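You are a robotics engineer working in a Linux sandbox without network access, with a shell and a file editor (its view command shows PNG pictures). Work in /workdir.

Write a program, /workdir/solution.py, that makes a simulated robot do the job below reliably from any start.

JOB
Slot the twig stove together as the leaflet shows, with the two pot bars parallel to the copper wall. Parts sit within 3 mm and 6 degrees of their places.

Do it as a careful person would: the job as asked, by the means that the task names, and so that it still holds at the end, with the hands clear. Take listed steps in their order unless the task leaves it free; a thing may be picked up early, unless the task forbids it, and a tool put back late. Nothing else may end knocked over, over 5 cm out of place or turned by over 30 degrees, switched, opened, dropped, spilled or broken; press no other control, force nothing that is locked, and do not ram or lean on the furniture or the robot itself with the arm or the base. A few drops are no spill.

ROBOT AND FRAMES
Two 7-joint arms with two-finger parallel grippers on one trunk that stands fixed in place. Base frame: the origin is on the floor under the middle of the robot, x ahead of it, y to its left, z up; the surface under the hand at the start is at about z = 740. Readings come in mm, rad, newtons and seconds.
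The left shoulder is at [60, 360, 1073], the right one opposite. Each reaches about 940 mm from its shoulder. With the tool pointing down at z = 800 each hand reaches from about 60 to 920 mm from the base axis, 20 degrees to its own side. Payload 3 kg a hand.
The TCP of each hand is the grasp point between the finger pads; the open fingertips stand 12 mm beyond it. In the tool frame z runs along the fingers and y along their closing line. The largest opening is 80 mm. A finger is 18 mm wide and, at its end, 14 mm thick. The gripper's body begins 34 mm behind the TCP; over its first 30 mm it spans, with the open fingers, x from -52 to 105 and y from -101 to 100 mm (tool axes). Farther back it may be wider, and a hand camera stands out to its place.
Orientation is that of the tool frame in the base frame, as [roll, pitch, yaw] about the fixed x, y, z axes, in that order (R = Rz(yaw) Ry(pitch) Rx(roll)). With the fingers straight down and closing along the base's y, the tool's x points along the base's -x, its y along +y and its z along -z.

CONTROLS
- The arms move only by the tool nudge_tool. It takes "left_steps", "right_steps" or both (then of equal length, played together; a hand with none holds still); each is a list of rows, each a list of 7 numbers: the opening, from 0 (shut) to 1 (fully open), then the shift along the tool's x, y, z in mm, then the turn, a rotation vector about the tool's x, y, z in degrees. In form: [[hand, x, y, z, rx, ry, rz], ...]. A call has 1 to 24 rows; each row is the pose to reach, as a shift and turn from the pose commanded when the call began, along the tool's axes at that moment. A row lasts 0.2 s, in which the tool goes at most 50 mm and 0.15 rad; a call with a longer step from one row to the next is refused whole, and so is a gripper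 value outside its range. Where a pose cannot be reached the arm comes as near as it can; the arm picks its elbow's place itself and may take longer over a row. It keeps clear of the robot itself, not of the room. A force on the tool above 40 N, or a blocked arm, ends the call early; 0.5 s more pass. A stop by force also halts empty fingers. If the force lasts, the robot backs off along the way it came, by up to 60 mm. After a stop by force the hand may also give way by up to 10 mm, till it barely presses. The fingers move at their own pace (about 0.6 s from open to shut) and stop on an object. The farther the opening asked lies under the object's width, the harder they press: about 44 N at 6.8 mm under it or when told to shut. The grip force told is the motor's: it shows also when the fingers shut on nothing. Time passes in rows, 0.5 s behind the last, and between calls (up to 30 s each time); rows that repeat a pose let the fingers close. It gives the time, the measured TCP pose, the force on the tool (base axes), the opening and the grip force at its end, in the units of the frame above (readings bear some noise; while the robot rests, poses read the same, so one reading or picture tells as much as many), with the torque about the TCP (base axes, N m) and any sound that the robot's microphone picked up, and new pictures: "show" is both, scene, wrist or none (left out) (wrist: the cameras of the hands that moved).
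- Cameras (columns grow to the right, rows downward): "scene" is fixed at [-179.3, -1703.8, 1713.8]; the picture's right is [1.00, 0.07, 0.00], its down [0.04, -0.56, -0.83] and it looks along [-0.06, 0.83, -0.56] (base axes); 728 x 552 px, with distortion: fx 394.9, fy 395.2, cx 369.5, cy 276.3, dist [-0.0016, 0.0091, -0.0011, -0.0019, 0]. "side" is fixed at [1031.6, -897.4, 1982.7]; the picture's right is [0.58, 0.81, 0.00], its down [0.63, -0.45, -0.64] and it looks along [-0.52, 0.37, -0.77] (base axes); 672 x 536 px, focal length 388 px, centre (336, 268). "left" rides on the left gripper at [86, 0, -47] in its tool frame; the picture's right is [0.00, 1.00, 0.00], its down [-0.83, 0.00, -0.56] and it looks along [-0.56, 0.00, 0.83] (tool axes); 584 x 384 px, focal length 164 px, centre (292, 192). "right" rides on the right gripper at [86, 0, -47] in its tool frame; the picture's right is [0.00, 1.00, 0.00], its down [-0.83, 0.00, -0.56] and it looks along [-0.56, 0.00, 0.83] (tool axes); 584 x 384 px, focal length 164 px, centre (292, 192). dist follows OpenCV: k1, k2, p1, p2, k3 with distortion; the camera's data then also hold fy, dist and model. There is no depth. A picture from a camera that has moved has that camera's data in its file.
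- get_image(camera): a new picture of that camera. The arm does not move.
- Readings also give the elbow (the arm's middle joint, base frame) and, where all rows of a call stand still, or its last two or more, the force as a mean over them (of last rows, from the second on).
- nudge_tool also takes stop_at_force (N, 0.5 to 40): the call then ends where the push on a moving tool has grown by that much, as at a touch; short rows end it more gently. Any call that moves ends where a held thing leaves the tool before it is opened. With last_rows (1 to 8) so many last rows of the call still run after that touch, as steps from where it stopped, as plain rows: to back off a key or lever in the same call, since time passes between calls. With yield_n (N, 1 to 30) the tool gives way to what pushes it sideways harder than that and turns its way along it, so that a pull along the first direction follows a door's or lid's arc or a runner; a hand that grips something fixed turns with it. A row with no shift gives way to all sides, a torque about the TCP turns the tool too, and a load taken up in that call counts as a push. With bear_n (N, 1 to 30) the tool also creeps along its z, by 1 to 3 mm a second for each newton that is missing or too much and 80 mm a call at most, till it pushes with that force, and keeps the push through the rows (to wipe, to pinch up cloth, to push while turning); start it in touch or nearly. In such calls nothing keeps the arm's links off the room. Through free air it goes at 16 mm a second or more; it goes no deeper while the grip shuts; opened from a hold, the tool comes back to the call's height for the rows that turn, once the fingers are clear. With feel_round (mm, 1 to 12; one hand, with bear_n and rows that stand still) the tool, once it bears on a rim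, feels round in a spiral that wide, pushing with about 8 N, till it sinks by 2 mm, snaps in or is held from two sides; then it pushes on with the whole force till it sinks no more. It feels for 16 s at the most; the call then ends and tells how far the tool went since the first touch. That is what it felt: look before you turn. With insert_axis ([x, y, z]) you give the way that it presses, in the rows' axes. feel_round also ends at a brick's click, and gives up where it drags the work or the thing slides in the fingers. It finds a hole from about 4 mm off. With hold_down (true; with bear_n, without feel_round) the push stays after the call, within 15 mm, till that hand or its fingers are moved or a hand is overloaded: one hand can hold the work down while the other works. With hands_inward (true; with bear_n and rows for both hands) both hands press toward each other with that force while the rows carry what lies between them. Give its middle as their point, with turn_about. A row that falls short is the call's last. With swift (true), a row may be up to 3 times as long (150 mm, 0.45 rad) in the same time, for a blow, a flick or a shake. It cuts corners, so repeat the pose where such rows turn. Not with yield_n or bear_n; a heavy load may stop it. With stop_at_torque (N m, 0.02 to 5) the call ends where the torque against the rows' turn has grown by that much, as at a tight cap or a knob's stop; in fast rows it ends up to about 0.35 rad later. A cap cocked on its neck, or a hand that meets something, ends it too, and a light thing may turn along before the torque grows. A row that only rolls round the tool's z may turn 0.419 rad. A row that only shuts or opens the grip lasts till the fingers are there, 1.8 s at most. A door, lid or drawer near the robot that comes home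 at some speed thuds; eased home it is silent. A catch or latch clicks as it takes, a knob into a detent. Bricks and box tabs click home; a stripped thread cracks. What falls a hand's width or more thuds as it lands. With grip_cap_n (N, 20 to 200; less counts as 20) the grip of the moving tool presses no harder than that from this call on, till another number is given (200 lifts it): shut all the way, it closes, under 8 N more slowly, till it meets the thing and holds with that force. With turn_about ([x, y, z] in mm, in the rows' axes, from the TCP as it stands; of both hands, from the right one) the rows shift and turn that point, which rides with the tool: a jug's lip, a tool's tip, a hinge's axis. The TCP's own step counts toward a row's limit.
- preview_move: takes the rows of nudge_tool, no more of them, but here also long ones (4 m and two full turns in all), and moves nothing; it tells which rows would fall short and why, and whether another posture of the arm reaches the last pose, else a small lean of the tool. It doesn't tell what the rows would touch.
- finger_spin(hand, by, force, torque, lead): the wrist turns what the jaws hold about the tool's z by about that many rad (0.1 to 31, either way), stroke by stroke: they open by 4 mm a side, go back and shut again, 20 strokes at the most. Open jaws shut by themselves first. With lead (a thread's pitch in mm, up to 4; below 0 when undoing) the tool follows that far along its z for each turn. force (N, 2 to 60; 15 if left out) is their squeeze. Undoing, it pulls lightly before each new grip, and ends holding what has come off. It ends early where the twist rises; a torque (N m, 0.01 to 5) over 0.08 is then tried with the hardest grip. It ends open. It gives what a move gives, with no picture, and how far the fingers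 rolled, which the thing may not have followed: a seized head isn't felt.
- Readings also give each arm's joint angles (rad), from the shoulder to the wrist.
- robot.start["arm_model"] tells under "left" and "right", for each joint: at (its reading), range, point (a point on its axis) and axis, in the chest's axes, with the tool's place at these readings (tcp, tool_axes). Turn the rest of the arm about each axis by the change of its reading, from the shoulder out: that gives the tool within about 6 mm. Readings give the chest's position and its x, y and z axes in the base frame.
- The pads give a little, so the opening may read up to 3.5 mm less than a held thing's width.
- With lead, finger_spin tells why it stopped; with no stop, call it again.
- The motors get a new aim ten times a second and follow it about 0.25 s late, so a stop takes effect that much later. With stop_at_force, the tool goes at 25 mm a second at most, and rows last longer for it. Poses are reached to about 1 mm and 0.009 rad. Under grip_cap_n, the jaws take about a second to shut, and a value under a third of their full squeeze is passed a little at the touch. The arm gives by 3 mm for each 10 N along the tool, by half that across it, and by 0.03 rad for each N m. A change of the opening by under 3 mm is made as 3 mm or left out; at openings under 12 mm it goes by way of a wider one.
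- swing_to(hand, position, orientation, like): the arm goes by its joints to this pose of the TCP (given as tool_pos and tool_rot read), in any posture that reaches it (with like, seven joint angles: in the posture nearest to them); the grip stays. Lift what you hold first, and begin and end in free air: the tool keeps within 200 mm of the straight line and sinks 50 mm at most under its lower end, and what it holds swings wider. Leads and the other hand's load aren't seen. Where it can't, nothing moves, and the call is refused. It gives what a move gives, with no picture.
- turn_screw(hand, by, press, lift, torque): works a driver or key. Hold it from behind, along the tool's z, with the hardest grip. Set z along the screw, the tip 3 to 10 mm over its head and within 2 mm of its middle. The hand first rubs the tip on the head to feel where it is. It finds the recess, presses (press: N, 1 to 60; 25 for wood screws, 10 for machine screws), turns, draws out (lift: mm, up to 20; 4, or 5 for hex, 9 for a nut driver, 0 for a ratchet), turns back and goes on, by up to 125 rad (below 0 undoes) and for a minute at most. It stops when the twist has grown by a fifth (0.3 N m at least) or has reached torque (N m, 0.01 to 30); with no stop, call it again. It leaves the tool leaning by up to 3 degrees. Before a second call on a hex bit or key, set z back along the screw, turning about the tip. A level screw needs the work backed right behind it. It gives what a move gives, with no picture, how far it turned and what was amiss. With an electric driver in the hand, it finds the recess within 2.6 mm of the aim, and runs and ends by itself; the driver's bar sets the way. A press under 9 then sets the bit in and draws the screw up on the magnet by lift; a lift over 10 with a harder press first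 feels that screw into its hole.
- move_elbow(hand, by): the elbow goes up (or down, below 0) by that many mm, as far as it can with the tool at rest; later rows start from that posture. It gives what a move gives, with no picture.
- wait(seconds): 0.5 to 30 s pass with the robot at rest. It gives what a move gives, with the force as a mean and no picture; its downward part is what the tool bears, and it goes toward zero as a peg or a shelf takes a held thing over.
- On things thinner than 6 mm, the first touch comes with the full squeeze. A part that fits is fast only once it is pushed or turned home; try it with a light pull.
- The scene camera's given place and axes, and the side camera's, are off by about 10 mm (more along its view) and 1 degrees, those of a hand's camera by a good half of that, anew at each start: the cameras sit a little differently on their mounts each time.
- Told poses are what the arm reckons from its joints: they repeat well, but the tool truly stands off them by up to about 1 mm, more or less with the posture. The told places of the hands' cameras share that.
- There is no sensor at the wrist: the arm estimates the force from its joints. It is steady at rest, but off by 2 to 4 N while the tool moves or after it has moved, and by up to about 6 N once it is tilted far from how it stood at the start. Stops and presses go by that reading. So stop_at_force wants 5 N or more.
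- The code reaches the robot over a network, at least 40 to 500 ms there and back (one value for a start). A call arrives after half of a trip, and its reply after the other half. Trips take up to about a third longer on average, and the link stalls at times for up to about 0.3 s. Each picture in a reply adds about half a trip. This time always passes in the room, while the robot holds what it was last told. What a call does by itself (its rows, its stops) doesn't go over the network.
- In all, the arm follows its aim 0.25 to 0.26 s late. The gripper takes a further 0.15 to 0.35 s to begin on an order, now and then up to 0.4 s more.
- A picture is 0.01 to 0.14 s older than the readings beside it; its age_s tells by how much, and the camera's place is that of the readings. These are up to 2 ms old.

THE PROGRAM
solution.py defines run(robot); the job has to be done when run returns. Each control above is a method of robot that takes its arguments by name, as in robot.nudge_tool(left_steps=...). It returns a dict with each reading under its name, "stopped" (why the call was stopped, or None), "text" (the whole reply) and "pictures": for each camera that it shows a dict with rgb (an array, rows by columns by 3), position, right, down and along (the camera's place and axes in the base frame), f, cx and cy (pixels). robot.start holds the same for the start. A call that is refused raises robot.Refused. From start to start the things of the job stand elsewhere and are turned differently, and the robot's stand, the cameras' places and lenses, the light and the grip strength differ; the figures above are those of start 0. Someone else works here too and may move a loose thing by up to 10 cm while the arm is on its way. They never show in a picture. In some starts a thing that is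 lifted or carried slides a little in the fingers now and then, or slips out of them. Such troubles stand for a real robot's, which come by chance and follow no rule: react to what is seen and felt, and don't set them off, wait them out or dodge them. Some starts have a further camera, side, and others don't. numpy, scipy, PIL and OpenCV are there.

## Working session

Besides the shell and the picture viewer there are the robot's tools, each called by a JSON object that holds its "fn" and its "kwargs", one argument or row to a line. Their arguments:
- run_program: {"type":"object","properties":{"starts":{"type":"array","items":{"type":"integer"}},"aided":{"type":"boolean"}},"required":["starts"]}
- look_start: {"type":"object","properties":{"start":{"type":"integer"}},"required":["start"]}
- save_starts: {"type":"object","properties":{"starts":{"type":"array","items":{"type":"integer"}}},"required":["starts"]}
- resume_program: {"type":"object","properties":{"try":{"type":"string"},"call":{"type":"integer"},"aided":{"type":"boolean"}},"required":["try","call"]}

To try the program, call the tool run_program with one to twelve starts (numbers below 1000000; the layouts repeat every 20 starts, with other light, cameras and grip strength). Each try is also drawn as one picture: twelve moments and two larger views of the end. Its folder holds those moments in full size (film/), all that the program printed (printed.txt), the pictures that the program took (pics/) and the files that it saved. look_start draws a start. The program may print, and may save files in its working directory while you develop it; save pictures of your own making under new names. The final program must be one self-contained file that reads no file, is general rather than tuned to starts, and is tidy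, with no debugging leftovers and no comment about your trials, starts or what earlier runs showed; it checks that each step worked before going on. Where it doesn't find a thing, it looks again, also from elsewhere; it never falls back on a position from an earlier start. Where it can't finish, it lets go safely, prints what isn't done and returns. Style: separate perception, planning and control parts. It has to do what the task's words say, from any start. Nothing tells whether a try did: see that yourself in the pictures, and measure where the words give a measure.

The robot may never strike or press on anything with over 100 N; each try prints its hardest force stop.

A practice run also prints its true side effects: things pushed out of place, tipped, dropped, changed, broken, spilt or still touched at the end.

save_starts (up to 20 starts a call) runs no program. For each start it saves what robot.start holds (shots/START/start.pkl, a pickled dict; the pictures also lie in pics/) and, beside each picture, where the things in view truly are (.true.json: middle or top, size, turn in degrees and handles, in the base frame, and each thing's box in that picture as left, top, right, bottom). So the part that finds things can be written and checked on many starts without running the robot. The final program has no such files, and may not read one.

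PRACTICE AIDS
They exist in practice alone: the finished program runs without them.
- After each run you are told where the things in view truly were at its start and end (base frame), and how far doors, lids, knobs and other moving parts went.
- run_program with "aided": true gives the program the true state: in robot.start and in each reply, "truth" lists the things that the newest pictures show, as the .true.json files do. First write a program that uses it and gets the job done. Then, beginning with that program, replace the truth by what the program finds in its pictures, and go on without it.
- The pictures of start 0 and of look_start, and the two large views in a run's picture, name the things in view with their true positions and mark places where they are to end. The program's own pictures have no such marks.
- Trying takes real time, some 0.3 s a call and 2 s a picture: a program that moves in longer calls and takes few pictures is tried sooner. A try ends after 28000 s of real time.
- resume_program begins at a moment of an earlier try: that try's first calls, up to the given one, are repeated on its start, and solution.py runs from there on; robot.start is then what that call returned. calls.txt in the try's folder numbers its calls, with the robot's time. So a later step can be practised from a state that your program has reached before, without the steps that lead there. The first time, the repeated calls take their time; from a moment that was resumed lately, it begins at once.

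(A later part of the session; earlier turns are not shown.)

View /workdir/tmp/look2.png

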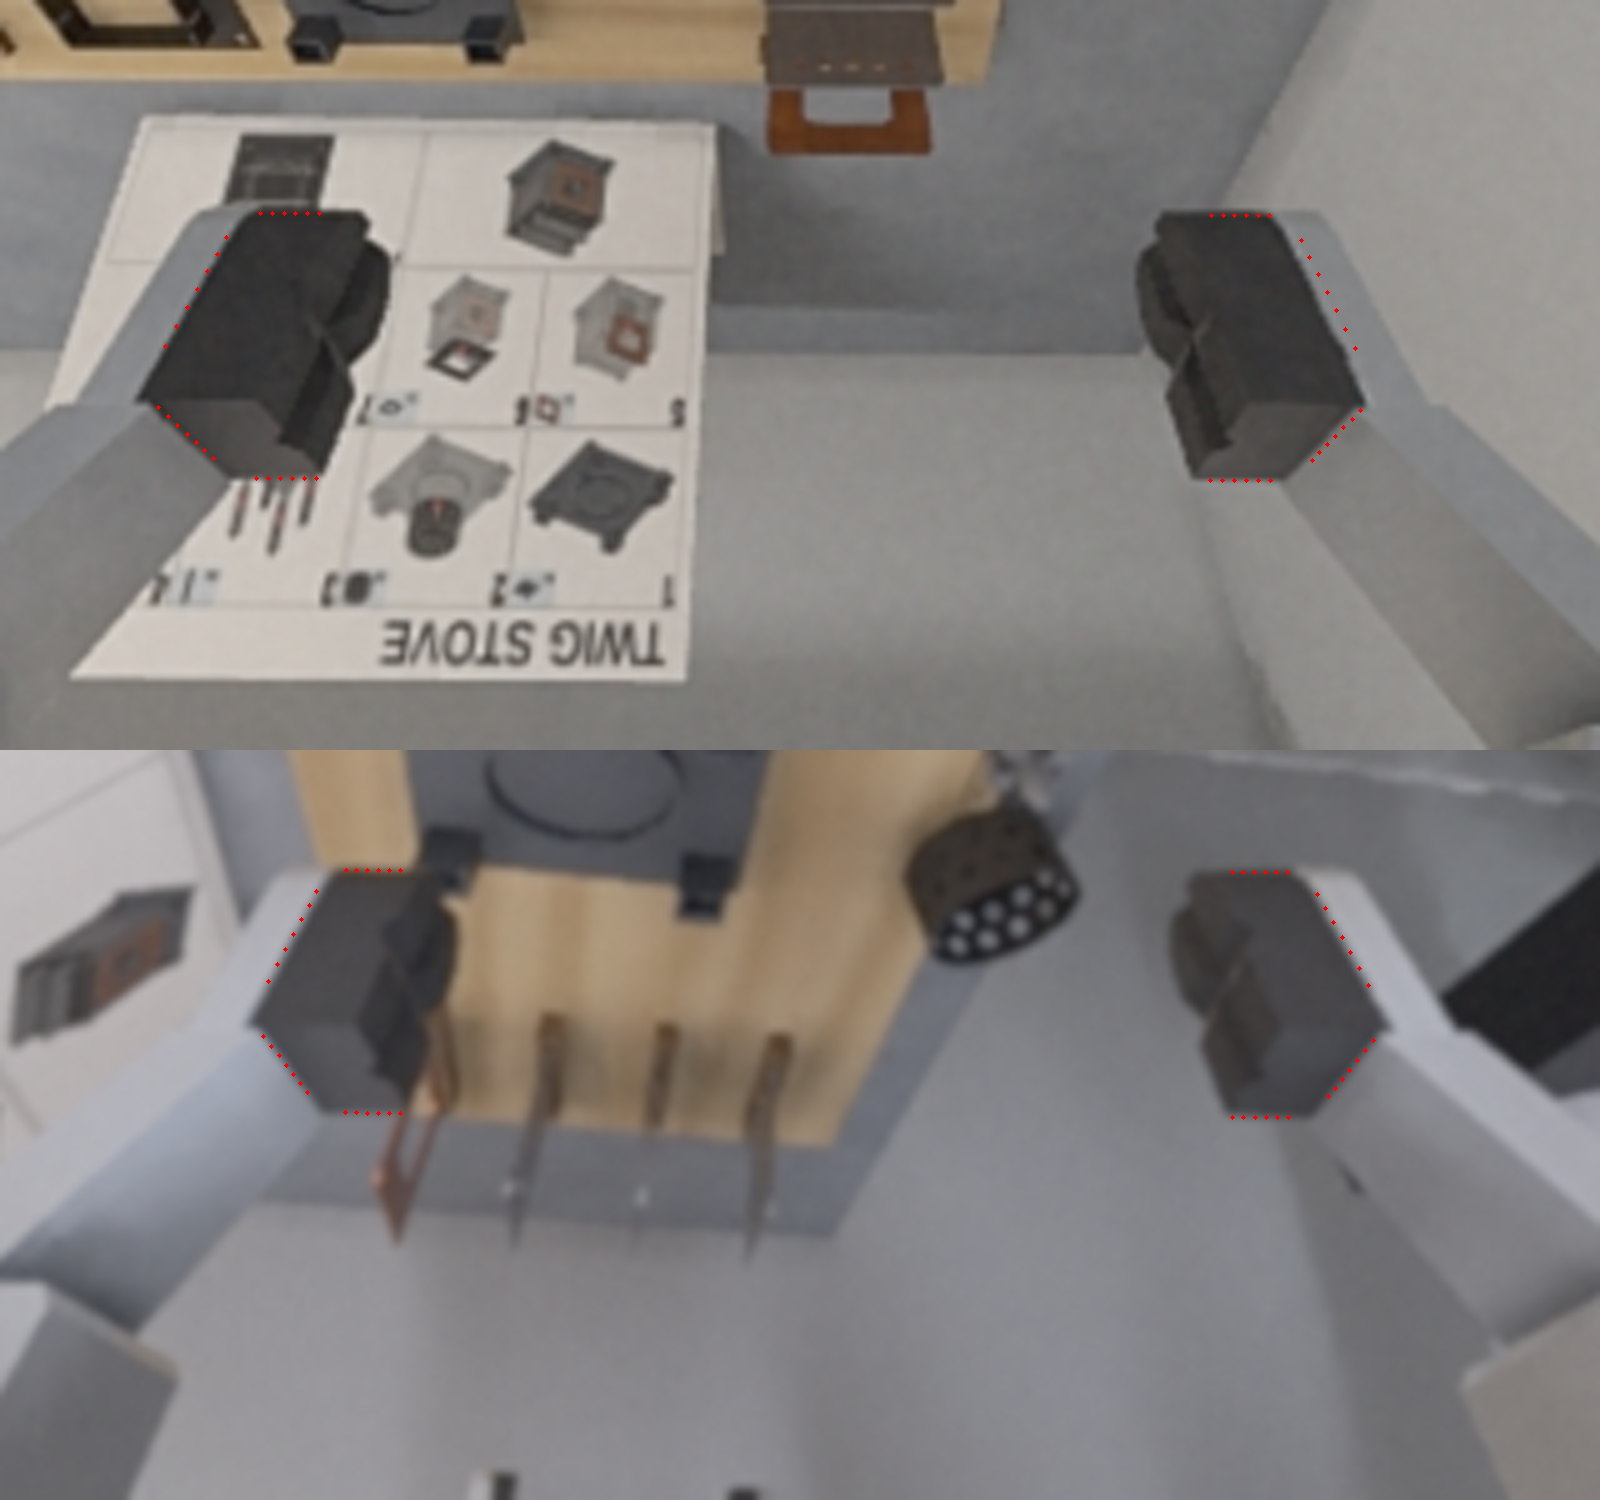

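```bash
cd /workdir; ls; wc -l src/*; cat src/40_scene.py
```

```text
dev
pics
runs
shots
solution.py
src
start0
tmp
  176 src/10_model.py
  313 src/20_shapes.py
  269 src/30_vision.py
  367 src/40_scene.py
  433 src/50_plan.py
   94 src/60_control.py
  355 src/70_job.py
 2007 total
# =============================================================================
# Perception: where the things are
# =============================================================================

# Shares of a shape's outline that the pictures show.
MISSING, CONVINCING, PLAIN, BEYOND_DOUBT = 0.38, 0.5, 0.63, 0.75
STILL_THERE = {FRAME: PLAIN, BASKET: CONVINCING}    # for the parts that no holder keeps in place
WELL_IN_VIEW = 45    # outline points
NOTCHES_SEEN, PIN_SEEN = 10.0, 0.7
OTHER_WAY_ROUND = {FRAME: pose(vector=90 * Z), POST: pose(Z * (POST_LENGTH + 1.5), UPSIDE_DOWN)}
SEARCH_STEP = 6
LANDING_LEVELS = (-BOARD_THICKNESS, 0, 7, HOLDER_HEIGHT)    # the table, the board, the pan and the holders


def spot_mount(view):
    """Corrects a camera's place on its hand by where it sees the open fingers."""
    shifts = lattice(15, 1.5, *view.camera[:3, :2].T, levels=range(-24, 25, 2))
    sums, _ = view.rate_shifts(view.tool.shape, view.tool.pose, Boxes(), shifts, 1.5)
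    view.mount.pose = shifted(view.mount.pose, -shifts[sums.argmax()] @ view.tool.pose[:3, :3])


def spot_board(views, cell=6):
    """The board's rough pose, from its wood colour on the grey table; None if it is not in sight."""
    pattern = np.pad(np.ones([int(2 * half / cell) for half in BOARD_HALF], np.float32), 7)
    cells = np.moveaxis(np.mgrid[-480:480:cell, -840:840:cell, :1][..., 0], 0, -1)
    warmths = [np.clip((v.image[..., 0] - v.image[..., 2]) / (v.image.sum(2) + 30), 0, 1) for v in views]
    best, found = 0.35, None
    for yaw in range(-40, 41, 2):
        plane = pose((680, 0, TABLE_HEIGHT + BOARD_THICKNESS), Z * yaw)
        from_above = np.max([sample(warmth, view.project(apply(plane, cells))[0])
                             for view, warmth in zip(views, warmths)], axis=0)
        _, merit, _, (j, i) = cv2.minMaxLoc(cv2.matchTemplate(from_above, pattern, cv2.TM_CCOEFF_NORMED))
        if merit > best:
            best, found = merit, plane @ pose(cells[i, j] + cell * (np.r_[pattern.shape, 1] - 1) / 2)
    return found


def notch_evidence(views, frame, scenery):
    """Above 0 where the collar's notches are seen where this pose has them; below 0 if on the other sides."""
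    evidence = 0.0
    for view, quarter, s in itertools.product(views, range(4), SIGNS):
        y, z = s * NOTCH_OFFSET, COLLAR_TOP - 2.5
        spots = apply(frame @ pose(vector=Z * 90 * quarter),
                      [(41.25, y - 8, z), (41.25, y + 8, z), (41.25, y, z), (41.25, y, z + 11)])
        sight = unit(view.camera[:3, 3] - spots[2]) @ frame[:3, :3] @ turn(Z * 90 * quarter)
        if view.shows(spots, scenery + view.hands).all() and abs(sight[0]) > max(0.25, abs(sight[1]) * 0.7):
            pixels, depths = view.project(spots)
            left, right, notch, behind = sample(view.image, pixels[None])[0]
            open_there = np.linalg.norm(notch - (left + right) / 2) - np.linalg.norm(notch - behind)
            evidence += (-1) ** quarter * open_there / view.faintest * min(1, view.focal / depths[2]) ** 2
    return evidence


def pin_evidence(views, post, scenery):
    """Above 0 where a post's pin is seen at the end where this pose has it; below 0 if at the other."""
    evidence = 0.0
    for view, (s, z) in itertools.product(views, ((1, POST_LENGTH + 5), (-1, -3.5))):
        spot = apply(post, Z * z)
        aside = np.cross(unit(view.camera[:3, 3] - spot), post[:3, 2])
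        spots = spot + np.outer((-6.5, 6.5, 0), unit(aside))
        if view.shows(spots, scenery + POST.solid.at(post).grown(-4) + view.hands).all():
            pixels, depths = view.project(spots)
            *beside, pin = sample(view.image, pixels[None])[0]
            contrast = np.linalg.norm(beside - pin, axis=1).min() / view.faintest
            evidence += s * (min(contrast, 12) - 4) * (aside @ aside) ** 2 * min(1, view.focal / depths[2]) ** 2
    return evidence


def redness(views, wall, scenery):
    """How much redder than green a wall's face is."""
    spots = apply(wall, list(itertools.product((-38, 38), (-1.5, 1.5), (30, 45, 58))))
    colours = np.concatenate([sample(view.image, view.project(spots)[0][None])[0][view.shows(spots, scenery)]
                              for view in views] + [np.zeros((1, 3))])
    return np.median((colours[:, 0] - colours[:, 1]) / (colours.sum(1) + 30))


def search_area(board, around=None):
    """Spots that cover the board and its margins, in patches; all of them, or those round a place."""
    spots = np.moveaxis(np.mgrid[-186:160:SEARCH_STEP, -432:433:SEARCH_STEP, :1][..., 0], 0, -1)
    patches = [apply(board, patch.reshape(-1, 3))
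               for strip in np.array_split(spots, 3) for patch in np.array_split(strip, 8, axis=1)]
    return [patch for patch in patches if around is None or abs(patch[:, 1] - around[1, 3]).min() < 120]


def glimpses(views, shape, ways, area, scenery, levels=(0,)):
    """Seeks a shape all over an area, in the given ways of lying.  Gives the likeliest few poses, roughly."""
    rated, chosen = [], []
    for patch in area:
        middle = patch.mean(0)
        shifts = np.concatenate([patch - middle + Z * level for level in levels])
        nearest = best_first((view.shows(patch[::7] + 20 * Z, scenery + view.hands).mean()
                              / np.linalg.norm(view.camera[:3, 3] - middle), view) for view in views)[:2]
        places = [shifted(lying, middle) for way in ways for lying in shape.headings(way, SEARCH_STEP)]
        rated += scan(nearest, shape, places, Boxes(), shifts, SEARCH_STEP)
    for place in best_first(rated)[:200]:
        if (len(chosen) < 8 and all(shape.mismatch(place, other) > 12 for other in chosen)
                and shape.solid.at(place).gap(scenery) > -8):
            chosen.append(place)
    return chosen


def sightings(views, shape, ways, area, scenery):
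    """Fits of a shape that stands on the board."""
    for place in glimpses(views, shape, ways, area, scenery):
        body = fit(views, shape, place, ANYHOW, scenery, FROM_AFAR)
        if body.solid.gap(scenery) > -3:
            yield body


def let_down(shape, place, solids):
    for _ in range(4):
        place = shifted(place, -Z * shape.solid.at(place).gap(solids))
    return place


def flattened(views, body, scenery, ground):
    """The fit of a fallen part as lying flat on the ground, unless the pictures plainly prefer it as it is."""
    place = let_down(body.shape, leaning(body.pose, swing(upward_axis(body.pose), Z)), ground)
    doubt = np.reshape(LYING_FLAT, (2, 3)) @ place[:3, :3] ** 2
    flat = fit(views, body.shape, slid_to_fit(views, body.shape, place, scenery, 5, 0), doubt.ravel(), scenery, FINE)
    return flat if flat.support > body.support - 0.12 and flat.solid.gap(scenery) > -2 else body


def sightings_fallen(views, shape, area, scenery, board):
    """Fits of a part that has come to rest anyhow: flat, aslant on something, or a wall plainly propped up."""
    solids = scenery + GROUND.at(board)
    for view in views:
        view.wipe_beyond(board @ LEAFLET_FOOT)
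    tilts = (18, 36, 90, 72, 54) if shape in WALLS else (18, 36)
    for rests, tilt in [([rest], 0) for rest in shape.rests] + [(shape.rests, tilt) for tilt in tilts]:
        for rough in glimpses(views, shape, shape.lying(rests, [tilt]), area, scenery, LANDING_LEVELS):
            for place in (rough, fit(views, shape, rough, ANYHOW, scenery, FROM_AFAR).pose):
                place = slid_to_fit(views, shape, let_down(shape, place, solids), scenery, 14, 4)
                body = fit(views, shape, place, ANYHOW, scenery, FINE)
                if abs(body.solid.gap(solids)) < 3 and (tilt < 45 or body.support > PLAIN):
                    yield body


def sightings_stuck(views, shape, place, depth, tilts, scenery):
    """Fits of a part that has stuck on its way down to a place, or leans out of it."""
    shifts = lattice(12, 1.5, levels=np.arange(0, depth + 4, 1.5))
    places = [place @ pose(vector=X * tilt) for tilt in tilts]
    for close in best_first(scan(views, shape, places, scenery, shifts, 1.5))[:3]:
        body = fit(views, shape, close, ANYHOW, scenery)
        if body.solid.lowest() > place[2, 3] - 2:
            yield body


def or_stuck(views, body, depth, scenery):
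    """The fit of a part in its slot; or as stuck on its way there, if the pictures plainly prefer that."""
    for stuck in sightings_stuck(views, body.shape, body.prior, depth, [0], scenery):
        if stuck.support > body.support + 0.05 and stuck.solid.lowest() > body.solid.lowest() + 3:
            return stuck
    return body


def most_convincing(bodies, least=CONVINCING):
    """The body that the pictures bear out best; None if they bear out none."""
    likely = []
    for body in bodies:
        if body.support > BEYOND_DOUBT:
            return body
        if body.support > least:
            likely.append(body)
    return max(likely, key=lambda body: (body.support - MISSING) * body.in_view, default=None)


@dataclass(eq=False)
class Part:
    shape: Shape
    pose: np.ndarray       # where it was last seen or let go
    surety: float = 1.0    # the evidence so far that it lies this way round

    @property
    def middle(self):
        return apply(self.pose, self.shape.middle)

    @property
    def fallen(self):
        return abs(self.pose[2, 2]) < 0.6


def parts_in_holders(board):
    return [Part(kinds[0], board @ place) for kinds, place in HOLDERS]


class Scene:
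    """What the hand cameras have found out about the board, the stove and the loose parts."""

    def __init__(self):
        self.mounts = {side: Body(CAMERA_MOUNT, AS_MOUNTED) for side in SIDES}
        self.board = self.pan = None
        self.loose = []
        self.filled = []

    @property
    def stove(self):
        shape = Shape("stove", 4)
        shape.include(PAN, pose())
        for seat in self.filled:
            shape.include(seat.shape, seat.pose)
        return shape

    def open_among(self, seats):
        return [seat for seat in seats if seat not in self.filled]

    def parts_for(self, seat):
        """The loose parts that suit a seat; only those on the stove, if any has stuck or fallen there."""
        parts = [part for part in self.loose if part.shape is seat.shape]
        return [part for part in parts if abs(apply(inverse(self.pan), part.middle)[:2]).max() < PITCH + 15] or parts

    def loose_solids(self, without=None):
        return sum((part.shape.solid.at(part.pose) for part in self.loose if part is not without), Boxes())

    def solids(self, without=None):
        return BOARD.solid.at(self.board) + self.stove.solid.at(self.pan) + self.loose_solids(without)

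    def on_board(self, place):
        return pose((*place[:2, 3], self.board[2, 3]), Z * heading(place[:3, 0]))

    def survey(self, views):
        """Finds the whole kit and calibrates the cameras on it.  Tells whether that worked."""
        headings = [self.board @ pose(vector=Z * yaw) for yaw in range(-4, 5)]
        rough = best_first(scan(views, BOARD, headings, Boxes(), lattice(24, 3), 6))[0]
        board = Body(rough, (5, 5, 0.5, 0.05, 0.05, 1), BOARD)
        self.loose = parts_in_holders(board.pose)
        adjust(views, [board], self.loose_solids(), COARSE_TO_FINE)
        bodies = [board]
        for shape, tilts in ((PAN, [0]), (FRAME, [0]), (BASKET, [0, 14])):
            scenery, ways = sum((body.solid for body in bodies), self.loose_solids()), shape.lying([UPRIGHT], tilts)
            found = most_convincing(sightings(views, shape, ways, search_area(board.pose), scenery))
            if board.support < CONVINCING or not found:
                return False
            bodies.append(Body(shape.nearest_alike(found.pose, board.pose), ANYHOW, shape))
        adjust(views, bodies, self.loose_solids(), (8,) + COARSE_TO_FINE)
        if any(distance(view.tool.pose, view.tool.prior)[0] > 2.5 for view in views):
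            return False
        self.mounts = {side: Body(mount.pose, CERTAIN) for side, mount in self.mounts.items()}
        self.board = board.pose
        self.pan = self.on_board(bodies[1].pose)
        self.loose = [Part(body.shape, body.pose) for body in bodies[2:]] + parts_in_holders(board.pose)
        self.turn_by_details(views, self.loose[0])
        walls = [part for part in self.loose if part.shape in WALLS]
        max(walls, key=lambda wall: redness(views, wall.pose, self.solids())).shape = COPPER_WALL
        return True

    def turn_by_details(self, views, part):
        """Turns a part round where its notches or its pin have shown, on the whole, that it lies the other way."""
        if part.shape is FRAME:
            part.surety += notch_evidence(views, part.pose, self.solids(part)) / NOTCHES_SEEN
        if part.shape is POST and part.fallen:
            part.surety += pin_evidence(views, part.pose, self.solids(part)) / PIN_SEEN
        if part.surety < 0:
            part.pose, part.surety = part.pose @ OTHER_WAY_ROUND[part.shape], -part.surety

    def take_bearings(self, views):
        """Corrects the views' poses by the board and the stove.  Tells whether the stove is where it was."""
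        stove = Body(self.pan, LYING_FLAT, self.stove)
        stove.pose = slid_to_fit(views, stove.shape, self.pan, self.loose_solids(), 9, 2)
        adjust(views, [Body(self.board, CERTAIN, BOARD), stove], self.loose_solids(), FINE)
        if stove.support > CONVINCING and stove.in_view > WELL_IN_VIEW:
            self.pan = self.on_board(stove.pose)
        return stove.support > MISSING or stove.in_view <= WELL_IN_VIEW

    def find_stove(self, views):
        stove, area = self.stove, search_area(self.board, self.pan)
        found = most_convincing(sightings(views, stove, [pose()], area, BOARD.solid.at(self.board)))
        if found:
            self.pan = self.on_board(stove.nearest_alike(found.pose, self.pan))

    def single_out(self, views, part):
        """Discounts the edges of all else in the views, and gives all else as solids."""
        rest = Shape("all else")
        rest.include(BOARD, self.board)
        rest.include(self.stove, self.pan)
        for other in self.loose:
            if other is not part:
                rest.include(other.shape, other.pose)
        for view in views:
            view.discount(rest)
        return rest.solid

    def accept(self, views, part, body):
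        if body:
            part.pose = body.pose
            self.turn_by_details(views, part)
        return bool(body)

    def examine(self, views, part):
        shape, scenery = part.shape, self.single_out(views, part)
        if shape in STILL_THERE:
            return fit(views, shape, slid_to_fit(views, shape, part.pose, scenery, 6, 2), ANYHOW, scenery, CLOSE)
        return fit(views, shape, part.pose, IN_A_SLOT, scenery, CLOSE)

    def confirm(self, views, part, least=CONVINCING):
        """Measures a part where it is expected.  Tells whether it is there."""
        body = self.examine(views, part)
        return body.support > least and self.accept(views, part, body)

    def free_holders(self, part):
        places = [self.board @ place for kinds, place in HOLDERS if part.shape in kinds]
        return [place for place in places if part.shape.solid.at(place).gap(self.loose_solids(part)) > 2]

    def find(self, views, part, seats, area):
        """Seeks a part in the holders, in the seats, lying flat and aslant.  Tells whether it was found."""
        shape, scenery = part.shape, self.single_out(views, part)
        for view in views:
            view.wipe_grain()
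        slots = [(place, HOLDER_HEIGHT, range(-60, 61, 5)) for place in self.free_holders(part)]
        slots += [(self.pan @ seat.pose, seat.depth, [0]) for seat in seats]
        in_slots = (or_stuck(views, fit(views, shape, place, IN_A_SLOT, scenery), depth, scenery)
                    for place, depth, _ in slots)
        elsewhere = itertools.chain(*(sightings_stuck(views, shape, *slot, scenery) for slot in slots),
                                    sightings_fallen(views, shape, area, scenery, self.board))
        found = most_convincing(in_slots, PLAIN) or most_convincing(elsewhere)
        if found and Part(shape, found.pose).fallen:
            found = flattened(views, found, scenery, GROUND.at(self.board))
        part.surety = Part.surety
        return self.accept(views, part, found)

    def count_if_seated(self, part, seats):
        """Counts a part to the stove if it was seen in one of the seats.  Tells whether it was."""
        for seat in seats:
            place = self.pan @ seat.pose
            *aside, above = part.middle - apply(place, part.shape.middle)
            turned = distance(part.shape.nearest_alike(part.pose, place), place)[1]
            level = turned < 4 or part.shape is BASKET and part.pose[2, 2] > 0.997
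            if np.hypot(*aside) < 2.8 and -4 < above < 2.5 and level:
                self.loose.remove(part)
                self.filled.append(seat)
                return True
        return False

    def confirm_seated(self, views, part, seat):
        """Measures a part that has been put into a seat.  Tells whether it sits there, and counts it if so."""
        body = or_stuck(views, self.examine(views, part), seat.depth, self.solids(part))
        return body.support > CONVINCING and self.accept(views, part, body) and self.count_if_seated(part, [seat])

    def dislodged(self, views, seats):
        """A part that has plainly left one of these seats again, and now counts as loose; else None."""
        for seat in seats:
            part = Part(seat.shape, self.pan @ seat.pose)
            self.filled.remove(seat)
            body = self.examine(views, part)
            if body.support < MISSING and body.in_view > WELL_IN_VIEW:
                self.loose.append(part)
                return part
            self.filled.append(seat)
        return None

    def measure_held(self, views, part, tool, knocked):
        """Measures a part that sits as it was gripped, or has slid down, turned or shifted between the fingers."""
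        scenery, closing, in_hand = self.solids(part), tool[:3, 1], inverse(tool) @ part.pose
        down, across = square_to(-Z, closing), abs(closing @ part.pose[:3, :3])
        rated, unlikely = [], 0.1 if knocked else 0.16
        for penalty, middle, spread, turning in ((0, 0, 1, 0), (0.04, 12, (10, 1), 0),
                                                 (unlikely, 6, (16, 5), 16), (unlikely, 0, (5, 36), 4)):
            places = [tool @ pose(vector=Y * angle) @ in_hand for angle in range(-turning, turning + 1)]
            shifts = middle * down + lattice(spread, 1, down, np.cross(down, closing))
            merit, place = max(scan(views, part.shape, places, scenery, shifts, 1),
                               key=lambda item: item[0], default=(0, part.pose))
            doubt = np.r_[0.7 - 0.4 * across, 0.3 + 0.4 * across] * (2 if penalty or knocked else 1)
            body = fit(views, part.shape, place if penalty else part.pose, doubt, scenery, CLOSE)
            rated.append((merit + body.support - penalty, body.pose))
        part.pose = best_first(rated)[0]
```

```bash
cd /workdir; cat src/10_model.py src/20_shapes.py
```

```text
"""Slots the twig stove together with the two arms.

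The steps are the leaflet's: fire basket, four posts, three vented walls, the
copper wall, the top frame and the two pot bars.  The file has five parts:
the model (shapes of the kit and of the hands), perception (fits these shapes
to the hand cameras' pictures), planning (grasps and clear paths), control
(arm moves) and the job itself.  Lengths are in mm and angles in degrees.
"""
import itertools
from contextlib import suppress
from dataclasses import dataclass, replace
from typing import NamedTuple

import cv2
import numpy as np
from scipy.spatial import cKDTree
from scipy.spatial.transform import Rotation


# =============================================================================
# Model: geometry helpers
# =============================================================================

X, Y, Z = np.eye(3)
SIGNS = (-1, 1)
CORNERS = tuple(itertools.product(SIGNS, SIGNS))


def turn(vector):
    """Rotation matrix of a rotation vector."""
    return cv2.Rodrigues(np.radians(np.asarray(vector, float)))[0]


def turn_vector(matrix):
    return Rotation.from_matrix(matrix).as_rotvec(degrees=True)


def compose(place, rotation):
    result = np.eye(4)
    result[:3, :3], result[:3, 3] = rotation, place
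    return result


def pose(place=(0, 0, 0), vector=(0, 0, 0)):
    return compose(place, turn(vector))


def inverse(a):
    return compose(-a[:3, 3] @ a[:3, :3], a[:3, :3].T)


def apply(a, points):
    return np.asarray(points, float) @ a[:3, :3].T + a[:3, 3]


def shifted(a, by):
    return compose(a[:3, 3] + by, a[:3, :3])


def leaning(a, by):
    """The pose, turned where it stands by a rotation vector in the base frame."""
    return compose(a[:3, 3], turn(by) @ a[:3, :3])


def as_pose(six):
    return pose(six[:3], six[3:])


def as_six(a):
    return np.r_[a[:3, 3], turn_vector(a[:3, :3])]


def distance(a, b):
    """How far two poses are apart: (mm, degrees)."""
    cosine = (np.sum(a[:3, :3] * b[:3, :3]) - 1) / 2
    return np.linalg.norm(a[:3, 3] - b[:3, 3]), np.degrees(np.arccos(np.clip(cosine, -1, 1)))


def unit(vector):
    return vector / max(np.linalg.norm(vector), 1e-9)


def square_to(vector, axis):
    """The direction of what is left of a vector without its part along the axis."""
    return unit(vector - axis * (vector @ axis))


def wrap(angle):
    return (angle + 180) % 360 - 180


def heading(vector):
    return np.degrees(np.arctan2(vector[1], vector[0]))


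def upward_axis(a):
    """Of a pose's axes and their opposites, the one that points up most."""
    return max((*a[:3, :3].T, *-a[:3, :3].T), key=Z.dot)


def swing(a, b):
    """Rotation vector of the least turn that takes direction a to direction b."""
    axis = np.cross(a, b)
    return unit(axis) * np.degrees(np.arctan2(np.linalg.norm(axis), a @ b))


class Boxes:
    """A set of oriented boxes, which stands for solid things."""

    def __init__(self, centres=(), axes=(), halves=()):
        self.centres = np.reshape(centres, (-1, 3)).astype(float)
        self.axes = np.reshape(axes, (-1, 3, 3)).astype(float)
        self.halves = np.reshape(halves, (-1, 3)).astype(float)

    @classmethod
    def spanning(cls, *ranges):
        """Upright boxes, each given as (x0, x1, y0, y1, z0, z1)."""
        ends = np.reshape(ranges, (-1, 3, 2))
        return cls(ends.mean(2), [np.eye(3)] * len(ends), np.ptp(ends, axis=2) / 2)

    @classmethod
    def beam(cls, a, b, half):
        """A square beam from one point to another, with one pair of faces upright."""
        side = unit(np.cross(Z, b - a))
        return cls((a + b) / 2, np.c_[unit(b - a), side, np.cross(unit(b - a), side)],
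                   (np.linalg.norm(b - a) / 2, half, half))

    def __add__(self, other):
        return Boxes(np.r_[self.centres, other.centres], np.r_[self.axes, other.axes],
                     np.r_[self.halves, other.halves])

    def at(self, a):
        return Boxes(apply(a, self.centres), a[:3, :3] @ self.axes, self.halves)

    def grown(self, by):
        return Boxes(self.centres, self.axes, self.halves + by)

    def reach(self):
        """Half the extent of each box along the base axes."""
        return np.einsum("nij,nj->ni", abs(self.axes), self.halves)

    def lowest(self):
        return (self.centres - self.reach())[:, 2].min()

    def highest(self):
        return (self.centres + self.reach())[:, 2].max()

    def gap(self, other, enough=50.0):
        """Least distance to the other set (a lower bound; below 0 if they overlap)."""
        apart = abs(self.centres[:, None] - other.centres) - self.reach()[:, None] - other.reach()
        i, j = np.nonzero(apart.max(2) < enough)
        if not len(i):
            return enough
        a, b = self.axes[i].transpose(0, 2, 1), other.axes[j].transpose(0, 2, 1)
        crossed = np.cross(a[:, :, None], b[:, None]).reshape(-1, 9, 3)
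        size = np.linalg.norm(crossed, axis=2, keepdims=True)
        ways = np.concatenate([a, b, np.where(size > 1e-3, crossed / (size + 1e-12), a[:, :1])], 1)
        gaps = (abs(ways @ (self.centres[i] - other.centres[j])[..., None])
                - abs(ways @ self.axes[i]) @ self.halves[i][..., None]
                - abs(ways @ other.axes[j]) @ other.halves[j][..., None])
        return min(enough, gaps.max(1).min())

    def hide(self, eye, points, grow=-0.15):
        """Which of the points cannot be seen from the eye."""
        rays, offsets, halves = points - eye, self.centres - eye, self.halves + grow
        along = rays @ offsets.T / np.linalg.norm(rays, axis=1)[:, None]
        i, j = np.nonzero((offsets ** 2).sum(1) - along ** 2 < (halves ** 2).sum(1))
        ways = np.einsum("ni,nij->nj", rays[i], self.axes[j]) + 1e-9
        middles = np.einsum("ni,nij->nj", offsets, self.axes)[j]
        a, b = (middles - halves[j]) / ways, (middles + halves[j]) / ways
        enter, leave = np.minimum(a, b).max(1), np.maximum(a, b).min(1)
        hidden = np.zeros(len(points), bool)
        hidden[i[(0 < enter) & (enter < np.minimum(leave, 1))]] = True
        return hidden


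# =============================================================================
# Model: the kit and the hands
# =============================================================================

PITCH = 54.0          # from the stove's middle to a post, along each side
PLATE_TOP = 12.0      # heights on the stove, from under the pan's feet
SOCKET_TOP = 32.0
POST_LENGTH = 102.0   # without its pin
WALL_HEIGHT = 81.0
BAR_HEIGHT = 23.4
COLLAR_TOP = 18.5     # heights on the frame
NOTCH_FLOOR = 6.5
BAR_REST = 3.5
NOTCH_OFFSET = 22.0
BOARD_HALF = (149.3, 379.5)
BOARD_THICKNESS = 9.0
HOLDER_HEIGHT = 14.0
TABLE_HEIGHT = 740.0
UPRIGHT, ON_ITS_SIDE, UPSIDE_DOWN = 0 * X, 90 * X, 180 * X


class Shape:
    """A kind of part: its solid, points along its edges, and the turns that leave it alike.

    Its origin is in the middle of its underside, as it stands in the stove.
    """

    def __init__(self, name, turns=1):
        self.name = name
        self.alike = [pose(vector=Z * 360 * k / turns) for k in range(turns)]
        self.rests = [UPRIGHT]    # the ways in which it can lie on a flat surface
        self.pierced = False      # whether it is a plate with holes along its y
        self.solid = Boxes()
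        self.points = np.zeros((0, 3))
        self.tangents = np.zeros((0, 3))

    def nearest_alike(self, place, other):
        """Of the poses that look like this one, the one that is turned most like the other."""
        return min((place @ turned for turned in self.alike), key=lambda alike: distance(alike, other)[1])

    def mismatch(self, place, other):
        """The farthest that any point of the shape is moved between two poses."""
        moves = apply(self.nearest_alike(place, other), self.points) - apply(other, self.points)
        return np.linalg.norm(moves, axis=1).max()

    @property
    def middle(self):
        return Z * self.solid.highest() / 2

    def lying(self, rests, tilts=(0,)):
        """Its poses on a surface: each way of resting, tilted to each side, unless it looks like another."""
        poses = []
        for rest, tilt, axis in itertools.product(rests, tilts, (X, Y, -X, -Y)):
            turned = pose(vector=tilt * axis) @ pose(vector=rest) @ pose(-self.middle)
            if all((turned @ alike)[2, :3] @ other[2, :3] < 0.999 for other in poses for alike in self.alike):
                poses.append(shifted(turned, -Z * self.solid.at(turned).lowest()))
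        return poses

    def headings(self, rest, step):
        """A way of lying, turned to every heading that looks different; no point moves by over a step."""
        repeats = sum(np.allclose((rest @ turned)[2, :3], rest[2, :3], atol=1e-6) for turned in self.alike)
        count = np.ceil(24 / repeats * max(1, self.mismatch(pose(vector=15 * Z) @ rest, rest) / step / 1.5))
        return [pose(vector=Z * 360 / repeats * k / count) @ rest for k in np.arange(count)]

    def include(self, other, place):
        self.solid += other.solid.at(place)
        self.add_edge(apply(place, other.points), other.tangents @ place[:3, :3].T)

    def block(self, *ranges):
        self.solid += Boxes.spanning(ranges)

    def tube(self, x, y, outer, inner, z0, z1):
        (ox, oy), (ix, iy) = np.broadcast_to(outer, 2), np.broadcast_to(inner, 2)
        for s in SIGNS:
            self.block(x + s * ix, x + s * ox, y - oy, y + oy, z0, z1)
            self.block(x - ox, x + ox, y + s * iy, y + s * oy, z0, z1)

    def round_tube(self, outer, inner, z0, z1, staves=16):
        half = outer * np.pi / staves
        for k in range(staves):
            stave = Boxes.spanning((inner - 0.3, outer - 0.6, -half, half, z0, z1))
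            self.solid += stave.at(pose(vector=Z * 360 * k / staves))

    def add_edge(self, points, tangents):
        self.points = np.r_[self.points, points]
        self.tangents = np.r_[self.tangents, np.broadcast_to(tangents, points.shape)]

    def line(self, a, b, spacing=4.0):
        way = np.subtract(b, a)
        count = max(1, round(np.linalg.norm(way) / spacing))
        self.add_edge(a + np.outer((np.arange(count) + 0.75) / (count + 0.5), way), unit(way))

    def rectangle(self, x, y, z, half, spacing=4.0):
        hx, hy = np.broadcast_to(half, 2)
        for s in SIGNS:
            self.line((x - hx, y + s * hy, z), (x + hx, y + s * hy, z), spacing)
            self.line((x + s * hx, y - hy, z), (x + s * hx, y + hy, z), spacing)

    def uprights(self, x, y, z0, z1, half):
        hx, hy = np.broadcast_to(half, 2)
        for i, j in CORNERS:
            self.line((x + i * hx, y + j * hy, z0), (x + i * hx, y + j * hy, z1))

    def profile(self, corners, half_thickness):
        """The edges of an upright plate, from the (x, z) corners of its right half."""
        corners = corners + [(-x, z) for x, z in reversed(corners)]
        for (x0, z0), (x1, z1) in zip(corners, np.roll(corners, 1, axis=0)):
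            self.line((x0, -half_thickness / 2, z0), (x0, half_thickness / 2, z0), 0.5)
            for y in (-half_thickness, half_thickness):
                self.line((x0, y, z0), (x1, y, z1))

    def circle(self, centre, radius, count, u=X, v=Y):
        angles = np.arange(count) * 2 * np.pi / count
        cos, sin = np.cos(angles)[:, None], np.sin(angles)[:, None]
        self.add_edge(centre + radius * (cos * u + sin * v), cos * v - sin * u)


def make_pan():
    shape = Shape("ash pan", 4)
    shape.block(-72, 72, -72, 72, PLATE_TOP - 2, PLATE_TOP)
    shape.block(-60, 60, -60, 60, 0, PLATE_TOP)
    for z in (PLATE_TOP - 1.8, PLATE_TOP - 0.6):
        shape.rectangle(0, 0, z, 72.1)
    for x, y in np.multiply(CORNERS, PITCH):
        shape.tube(x, y, 11.2, 9.7, PLATE_TOP - 1, SOCKET_TOP)
        shape.uprights(x, y, PLATE_TOP, SOCKET_TOP, 11.2)
        for z, half in ((SOCKET_TOP - 0.3, 11.2), (SOCKET_TOP, 9.7), (PLATE_TOP, 11.2)):
            shape.rectangle(x, y, z, half, 5)
    shape.round_tube(39, 37, PLATE_TOP - 1, 16)
    for radius, z in itertools.product((38.8, 37.2), (PLATE_TOP, 16)):
        shape.circle(Z * z, radius, 32)
    return shape


def make_basket():
    shape = Shape("fire basket", 24)
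    shape.rests += [ON_ITS_SIDE, UPSIDE_DOWN]
    shape.round_tube(35.8, 34.4, 0, 33.6)
    for yaw in (0, 30, 60):
        shape.solid += Boxes.spanning((-25, 25, -25, 25, 0, 2)).at(pose(vector=Z * yaw))
    for radius, z in ((35.8, 33.6), (34.4, 33.6), (35.8, 0.3)):
        shape.circle(Z * z, radius, 48)
    return shape


def make_post():
    shape = Shape("corner post", 4)
    shape.rests.append(ON_ITS_SIDE)
    shape.block(-8, 8, -8, 8, 1.5, POST_LENGTH)
    shape.block(-3.3, 3.3, -3.3, 3.3, POST_LENGTH, POST_LENGTH + 8)
    shape.uprights(0, 0, 2, POST_LENGTH, 8)
    shape.rectangle(0, 0, 1.5, 8, 2)
    shape.circle(Z * (POST_LENGTH + 10), 1.5, 8)
    for face, s in itertools.product(shape.alike, SIGNS):
        shape.line(*apply(face, [(8, s * 1.3, 6), (8, s * 1.3, 92)]), 10)
        shape.line(*apply(face, [(8, s * 2.85, POST_LENGTH), (8, s * 8, POST_LENGTH)]), 1.3)
        shape.line(*apply(face, [(8, s * 2.85, POST_LENGTH), (4, s * 2.85, POST_LENGTH)]))
    return shape


def make_wall(name):
    shape = Shape(name, 2)
    shape.alike += [turned @ pose(Z * WALL_HEIGHT, 180 * X) for turned in shape.alike]
    shape.rests, shape.pierced = [ON_ITS_SIDE], True
    shape.block(-49.3, 49.3, -1, 1, 3, WALL_HEIGHT - 3)
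    shape.block(-46.4, 46.4, -1, 1, 0, WALL_HEIGHT)
    shape.profile([(46.4, 0), (49.3, 3), (49.3, WALL_HEIGHT - 3), (46.4, WALL_HEIGHT)], 1)
    return shape


def make_vented_wall():
    shape = make_wall("vented wall")
    for x, y, z in itertools.product(range(-30, 31, 15), SIGNS, (14, WALL_HEIGHT - 14)):
        shape.circle(np.array([x, y, z]), 3.3, 6, X, Z)
    return shape


def make_copper_wall():
    shape = make_wall("copper wall")
    middle = WALL_HEIGHT / 2
    for y, s in CORNERS:
        shape.line((-18, y, middle + 21 * s), (18, y, middle + 21 * s))
        shape.line((27 * s, y, middle - 13), (27 * s, y, middle + 13))
    return shape


def make_frame():
    """The pot bars lie along its x, in the notches of the collar."""
    shape = Shape("top frame", 2)
    shape.tube(0, 0, 63.85, 40, 0.4, 2.4)
    shape.tube(0, 0, 42.5, 40, 0, NOTCH_FLOOR)
    for z, half, spacing in ((2.4, 63.85, 5), (0.4, 63.85, 5), (0.4, 40, 5), (3.1, 42.5, 8)):
        shape.rectangle(0, 0, z, half, spacing)
    near, far = NOTCH_OFFSET - 2.6, NOTCH_OFFSET + 2.6
    for s in SIGNS:
        shape.block(-42.5, 42.5, s * 40, s * 42.5, 0, COLLAR_TOP)
        for y0, y1 in ((-42.5, -far), (-near, near), (far, 42.5)):
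            shape.block(s * 40, s * 42.5, y0, y1, 0, COLLAR_TOP)
            for half in (40, 42.5):
                shape.line((s * half, y0 + 2, COLLAR_TOP), (s * half, y1 - 2, COLLAR_TOP), 5)
        for half in (40, 42.5):
            shape.line((-half, s * half, COLLAR_TOP), (half, s * half, COLLAR_TOP), 5)
    for i, j in CORNERS:
        shape.circle(np.array([i * PITCH, j * PITCH, 1.2]), 4.2, 10)
    return shape


def make_bar():
    """Its two feet straddle the collar."""
    shape = Shape("pot bar", 2)
    shape.rests.append(ON_ITS_SIDE)
    shape.block(-55, 55, -2, 2, 3, BAR_HEIGHT)
    for s in SIGNS:
        shape.block(s * 43.5, s * 58, -2, 2, 0, BAR_HEIGHT - 3)
    shape.profile([(43.5, 3), (43.5, 0), (58, 0), (58, BAR_HEIGHT - 3), (55, BAR_HEIGHT)], 2)
    return shape


PAN, BASKET, POST, FRAME = make_pan(), make_basket(), make_post(), make_frame()
VENTED_WALL, COPPER_WALL, BAR = make_vented_wall(), make_copper_wall(), make_bar()
WALLS = (VENTED_WALL, COPPER_WALL)

# The board's holders: the kinds of part that each takes, and that part's pose on the board.
HOLDERS = ([((POST,), pose((-95, -135 - 60 * k, 0))) for k in range(4)]
           + [(WALLS, pose((-90 + 65 * k, 280, 0), -90 * Z)) for k in range(4)]
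           + [((BAR,), pose((50, -285 - 55 * k, 0))) for k in range(2)])


def make_board():
    """Its origin is on its top; its x points away from the robot."""
    shape = Shape("board")
    shape.rectangle(0, 0, 0, BOARD_HALF, 12)
    for kinds, place in HOLDERS:
        x, y = place[:2, 3]
        half = {POST: (15, 15), BAR: (65.5, 8.3)}.get(kinds[0], (7.4, 57))
        height = 8 if BAR in kinds else HOLDER_HEIGHT
        slot = np.subtract(half, 4.9)
        shape.tube(x, y, half, slot, 0, height)
        for z, rim in ((0, half), (height, half), (height, slot)):
            shape.rectangle(x, y, z, rim, 8)
    return shape


BOARD = make_board()

# In the board's frame: the board and the table; the bench to their right, the wall to their left,
# and the room that the leaflet may take up behind the board.
LEAFLET_FOOT = pose((165, 0, -BOARD_THICKNESS), 25 * Y)
GROUND = Boxes.spanning((-150, 150, -380, 380, -40, 0), (-215, 400, -570, 570, -60, -BOARD_THICKNESS))
SURROUNDINGS = (GROUND + Boxes.spanning((-400, 600, -900, -560, -700, 150), (-1200, 600, 555, 900, -700, 900))
                + Boxes.spanning((0, 200, -360, 360, 0, 310)).at(LEAFLET_FOOT))

# The hand in its tool frame: body, back, camera, the camera's stalk and wrist.
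HAND_BODY = Boxes.spanning((-23, 23, -101, 101, -64, -35), (-32, 32, -104, 104, -108, -64),
                           (-52, -23, -17, 17, -82, -35))
HAND_CAMERA = Boxes.spanning((72, 108, -15, 15, -74, -34), (50, 72, -9, 9, -80, -58), (23, 50, -9, 9, -92, -68))
WRIST = Boxes.spanning((-46, 46, -46, 46, -265, -108))
CAMERA_MOUNT = compose((86, 0, -47), turn(-34.25 * Y) @ turn(90 * Z))
FULL_OPENING = 80.0
FINGERTIP, PAD_END = 12.3, 6.5    # from the TCP to the finger's end, and to the last spot where its pad bears well
SIDES = ("left", "right")
OTHER = {"left": "right", "right": "left"}
OUTWARD = {"left": 1, "right": -1}
SHOULDERS = {side: np.array([60.0, 360.0 * OUTWARD[side], 1073.0]) for side in SIDES}


def fingers(opening):
    y = opening / 2
    return Boxes.spanning(*[(-9, 9, s * y, s * (y + 14), -10, 11) for s in SIGNS],
                          *[(-11, 11, s * (y + 4), s * (y + 26), -36, -10) for s in SIGNS])


def finger_pads(opening):
    """The edges of the dark pads that the hand's own camera sees."""
    shape = Shape("finger pads")
    for s in SIGNS:
        face, back = s * opening / 2, s * (opening / 2 + 9.15)
        shape.line((9, back, -2.5), (9, back, 8.5), 1.5)
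        shape.line((7, back, -4.5), (-7, back, -4.5), 2)
        shape.line((9, face + s, 9.7), (9, back - s, 9.7), 1.2)
        shape.line((-9, face, -4.95), (-9, back - 2 * s, -4.95), 1.2)
    return shape


def hand_solid(opening):
    return HAND_BODY + HAND_CAMERA + WRIST + (Boxes() if opening is None else fingers(opening))


@dataclass(eq=False)
class Seat:
    """A part's place on the stove."""
    shape: Shape
    pose: np.ndarray    # in the pan's frame, whose x points away from the robot
    depth: float        # how far over its place the part first meets the stove
    guided: float       # and from how far over it the stove guides it home


def leaflet_steps():
    """The seats, step by step.  The copper wall faces the robot and the bars run along it."""
    across = -90 * Z
    top = PLATE_TOP + POST_LENGTH
    groove = top - SOCKET_TOP
    return [
        [Seat(BASKET, pose(Z * PLATE_TOP), 4, 2.2)],
        [Seat(POST, pose((-i * PITCH, j * PITCH, PLATE_TOP)), SOCKET_TOP - PLATE_TOP, 13) for i, j in CORNERS],
        [Seat(VENTED_WALL, pose((PITCH, 0, SOCKET_TOP), across), groove, 6)]
        + [Seat(VENTED_WALL, pose((0, s * PITCH, SOCKET_TOP)), groove, 6) for s in SIGNS],
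        [Seat(COPPER_WALL, pose((-PITCH, 0, SOCKET_TOP), across), groove, 6)],
        [Seat(FRAME, pose(Z * top, across), 10, 3)],
        [Seat(BAR, pose((-s * NOTCH_OFFSET, 0, top + BAR_REST), across), COLLAR_TOP - BAR_REST, 5) for s in SIGNS],
    ]
```

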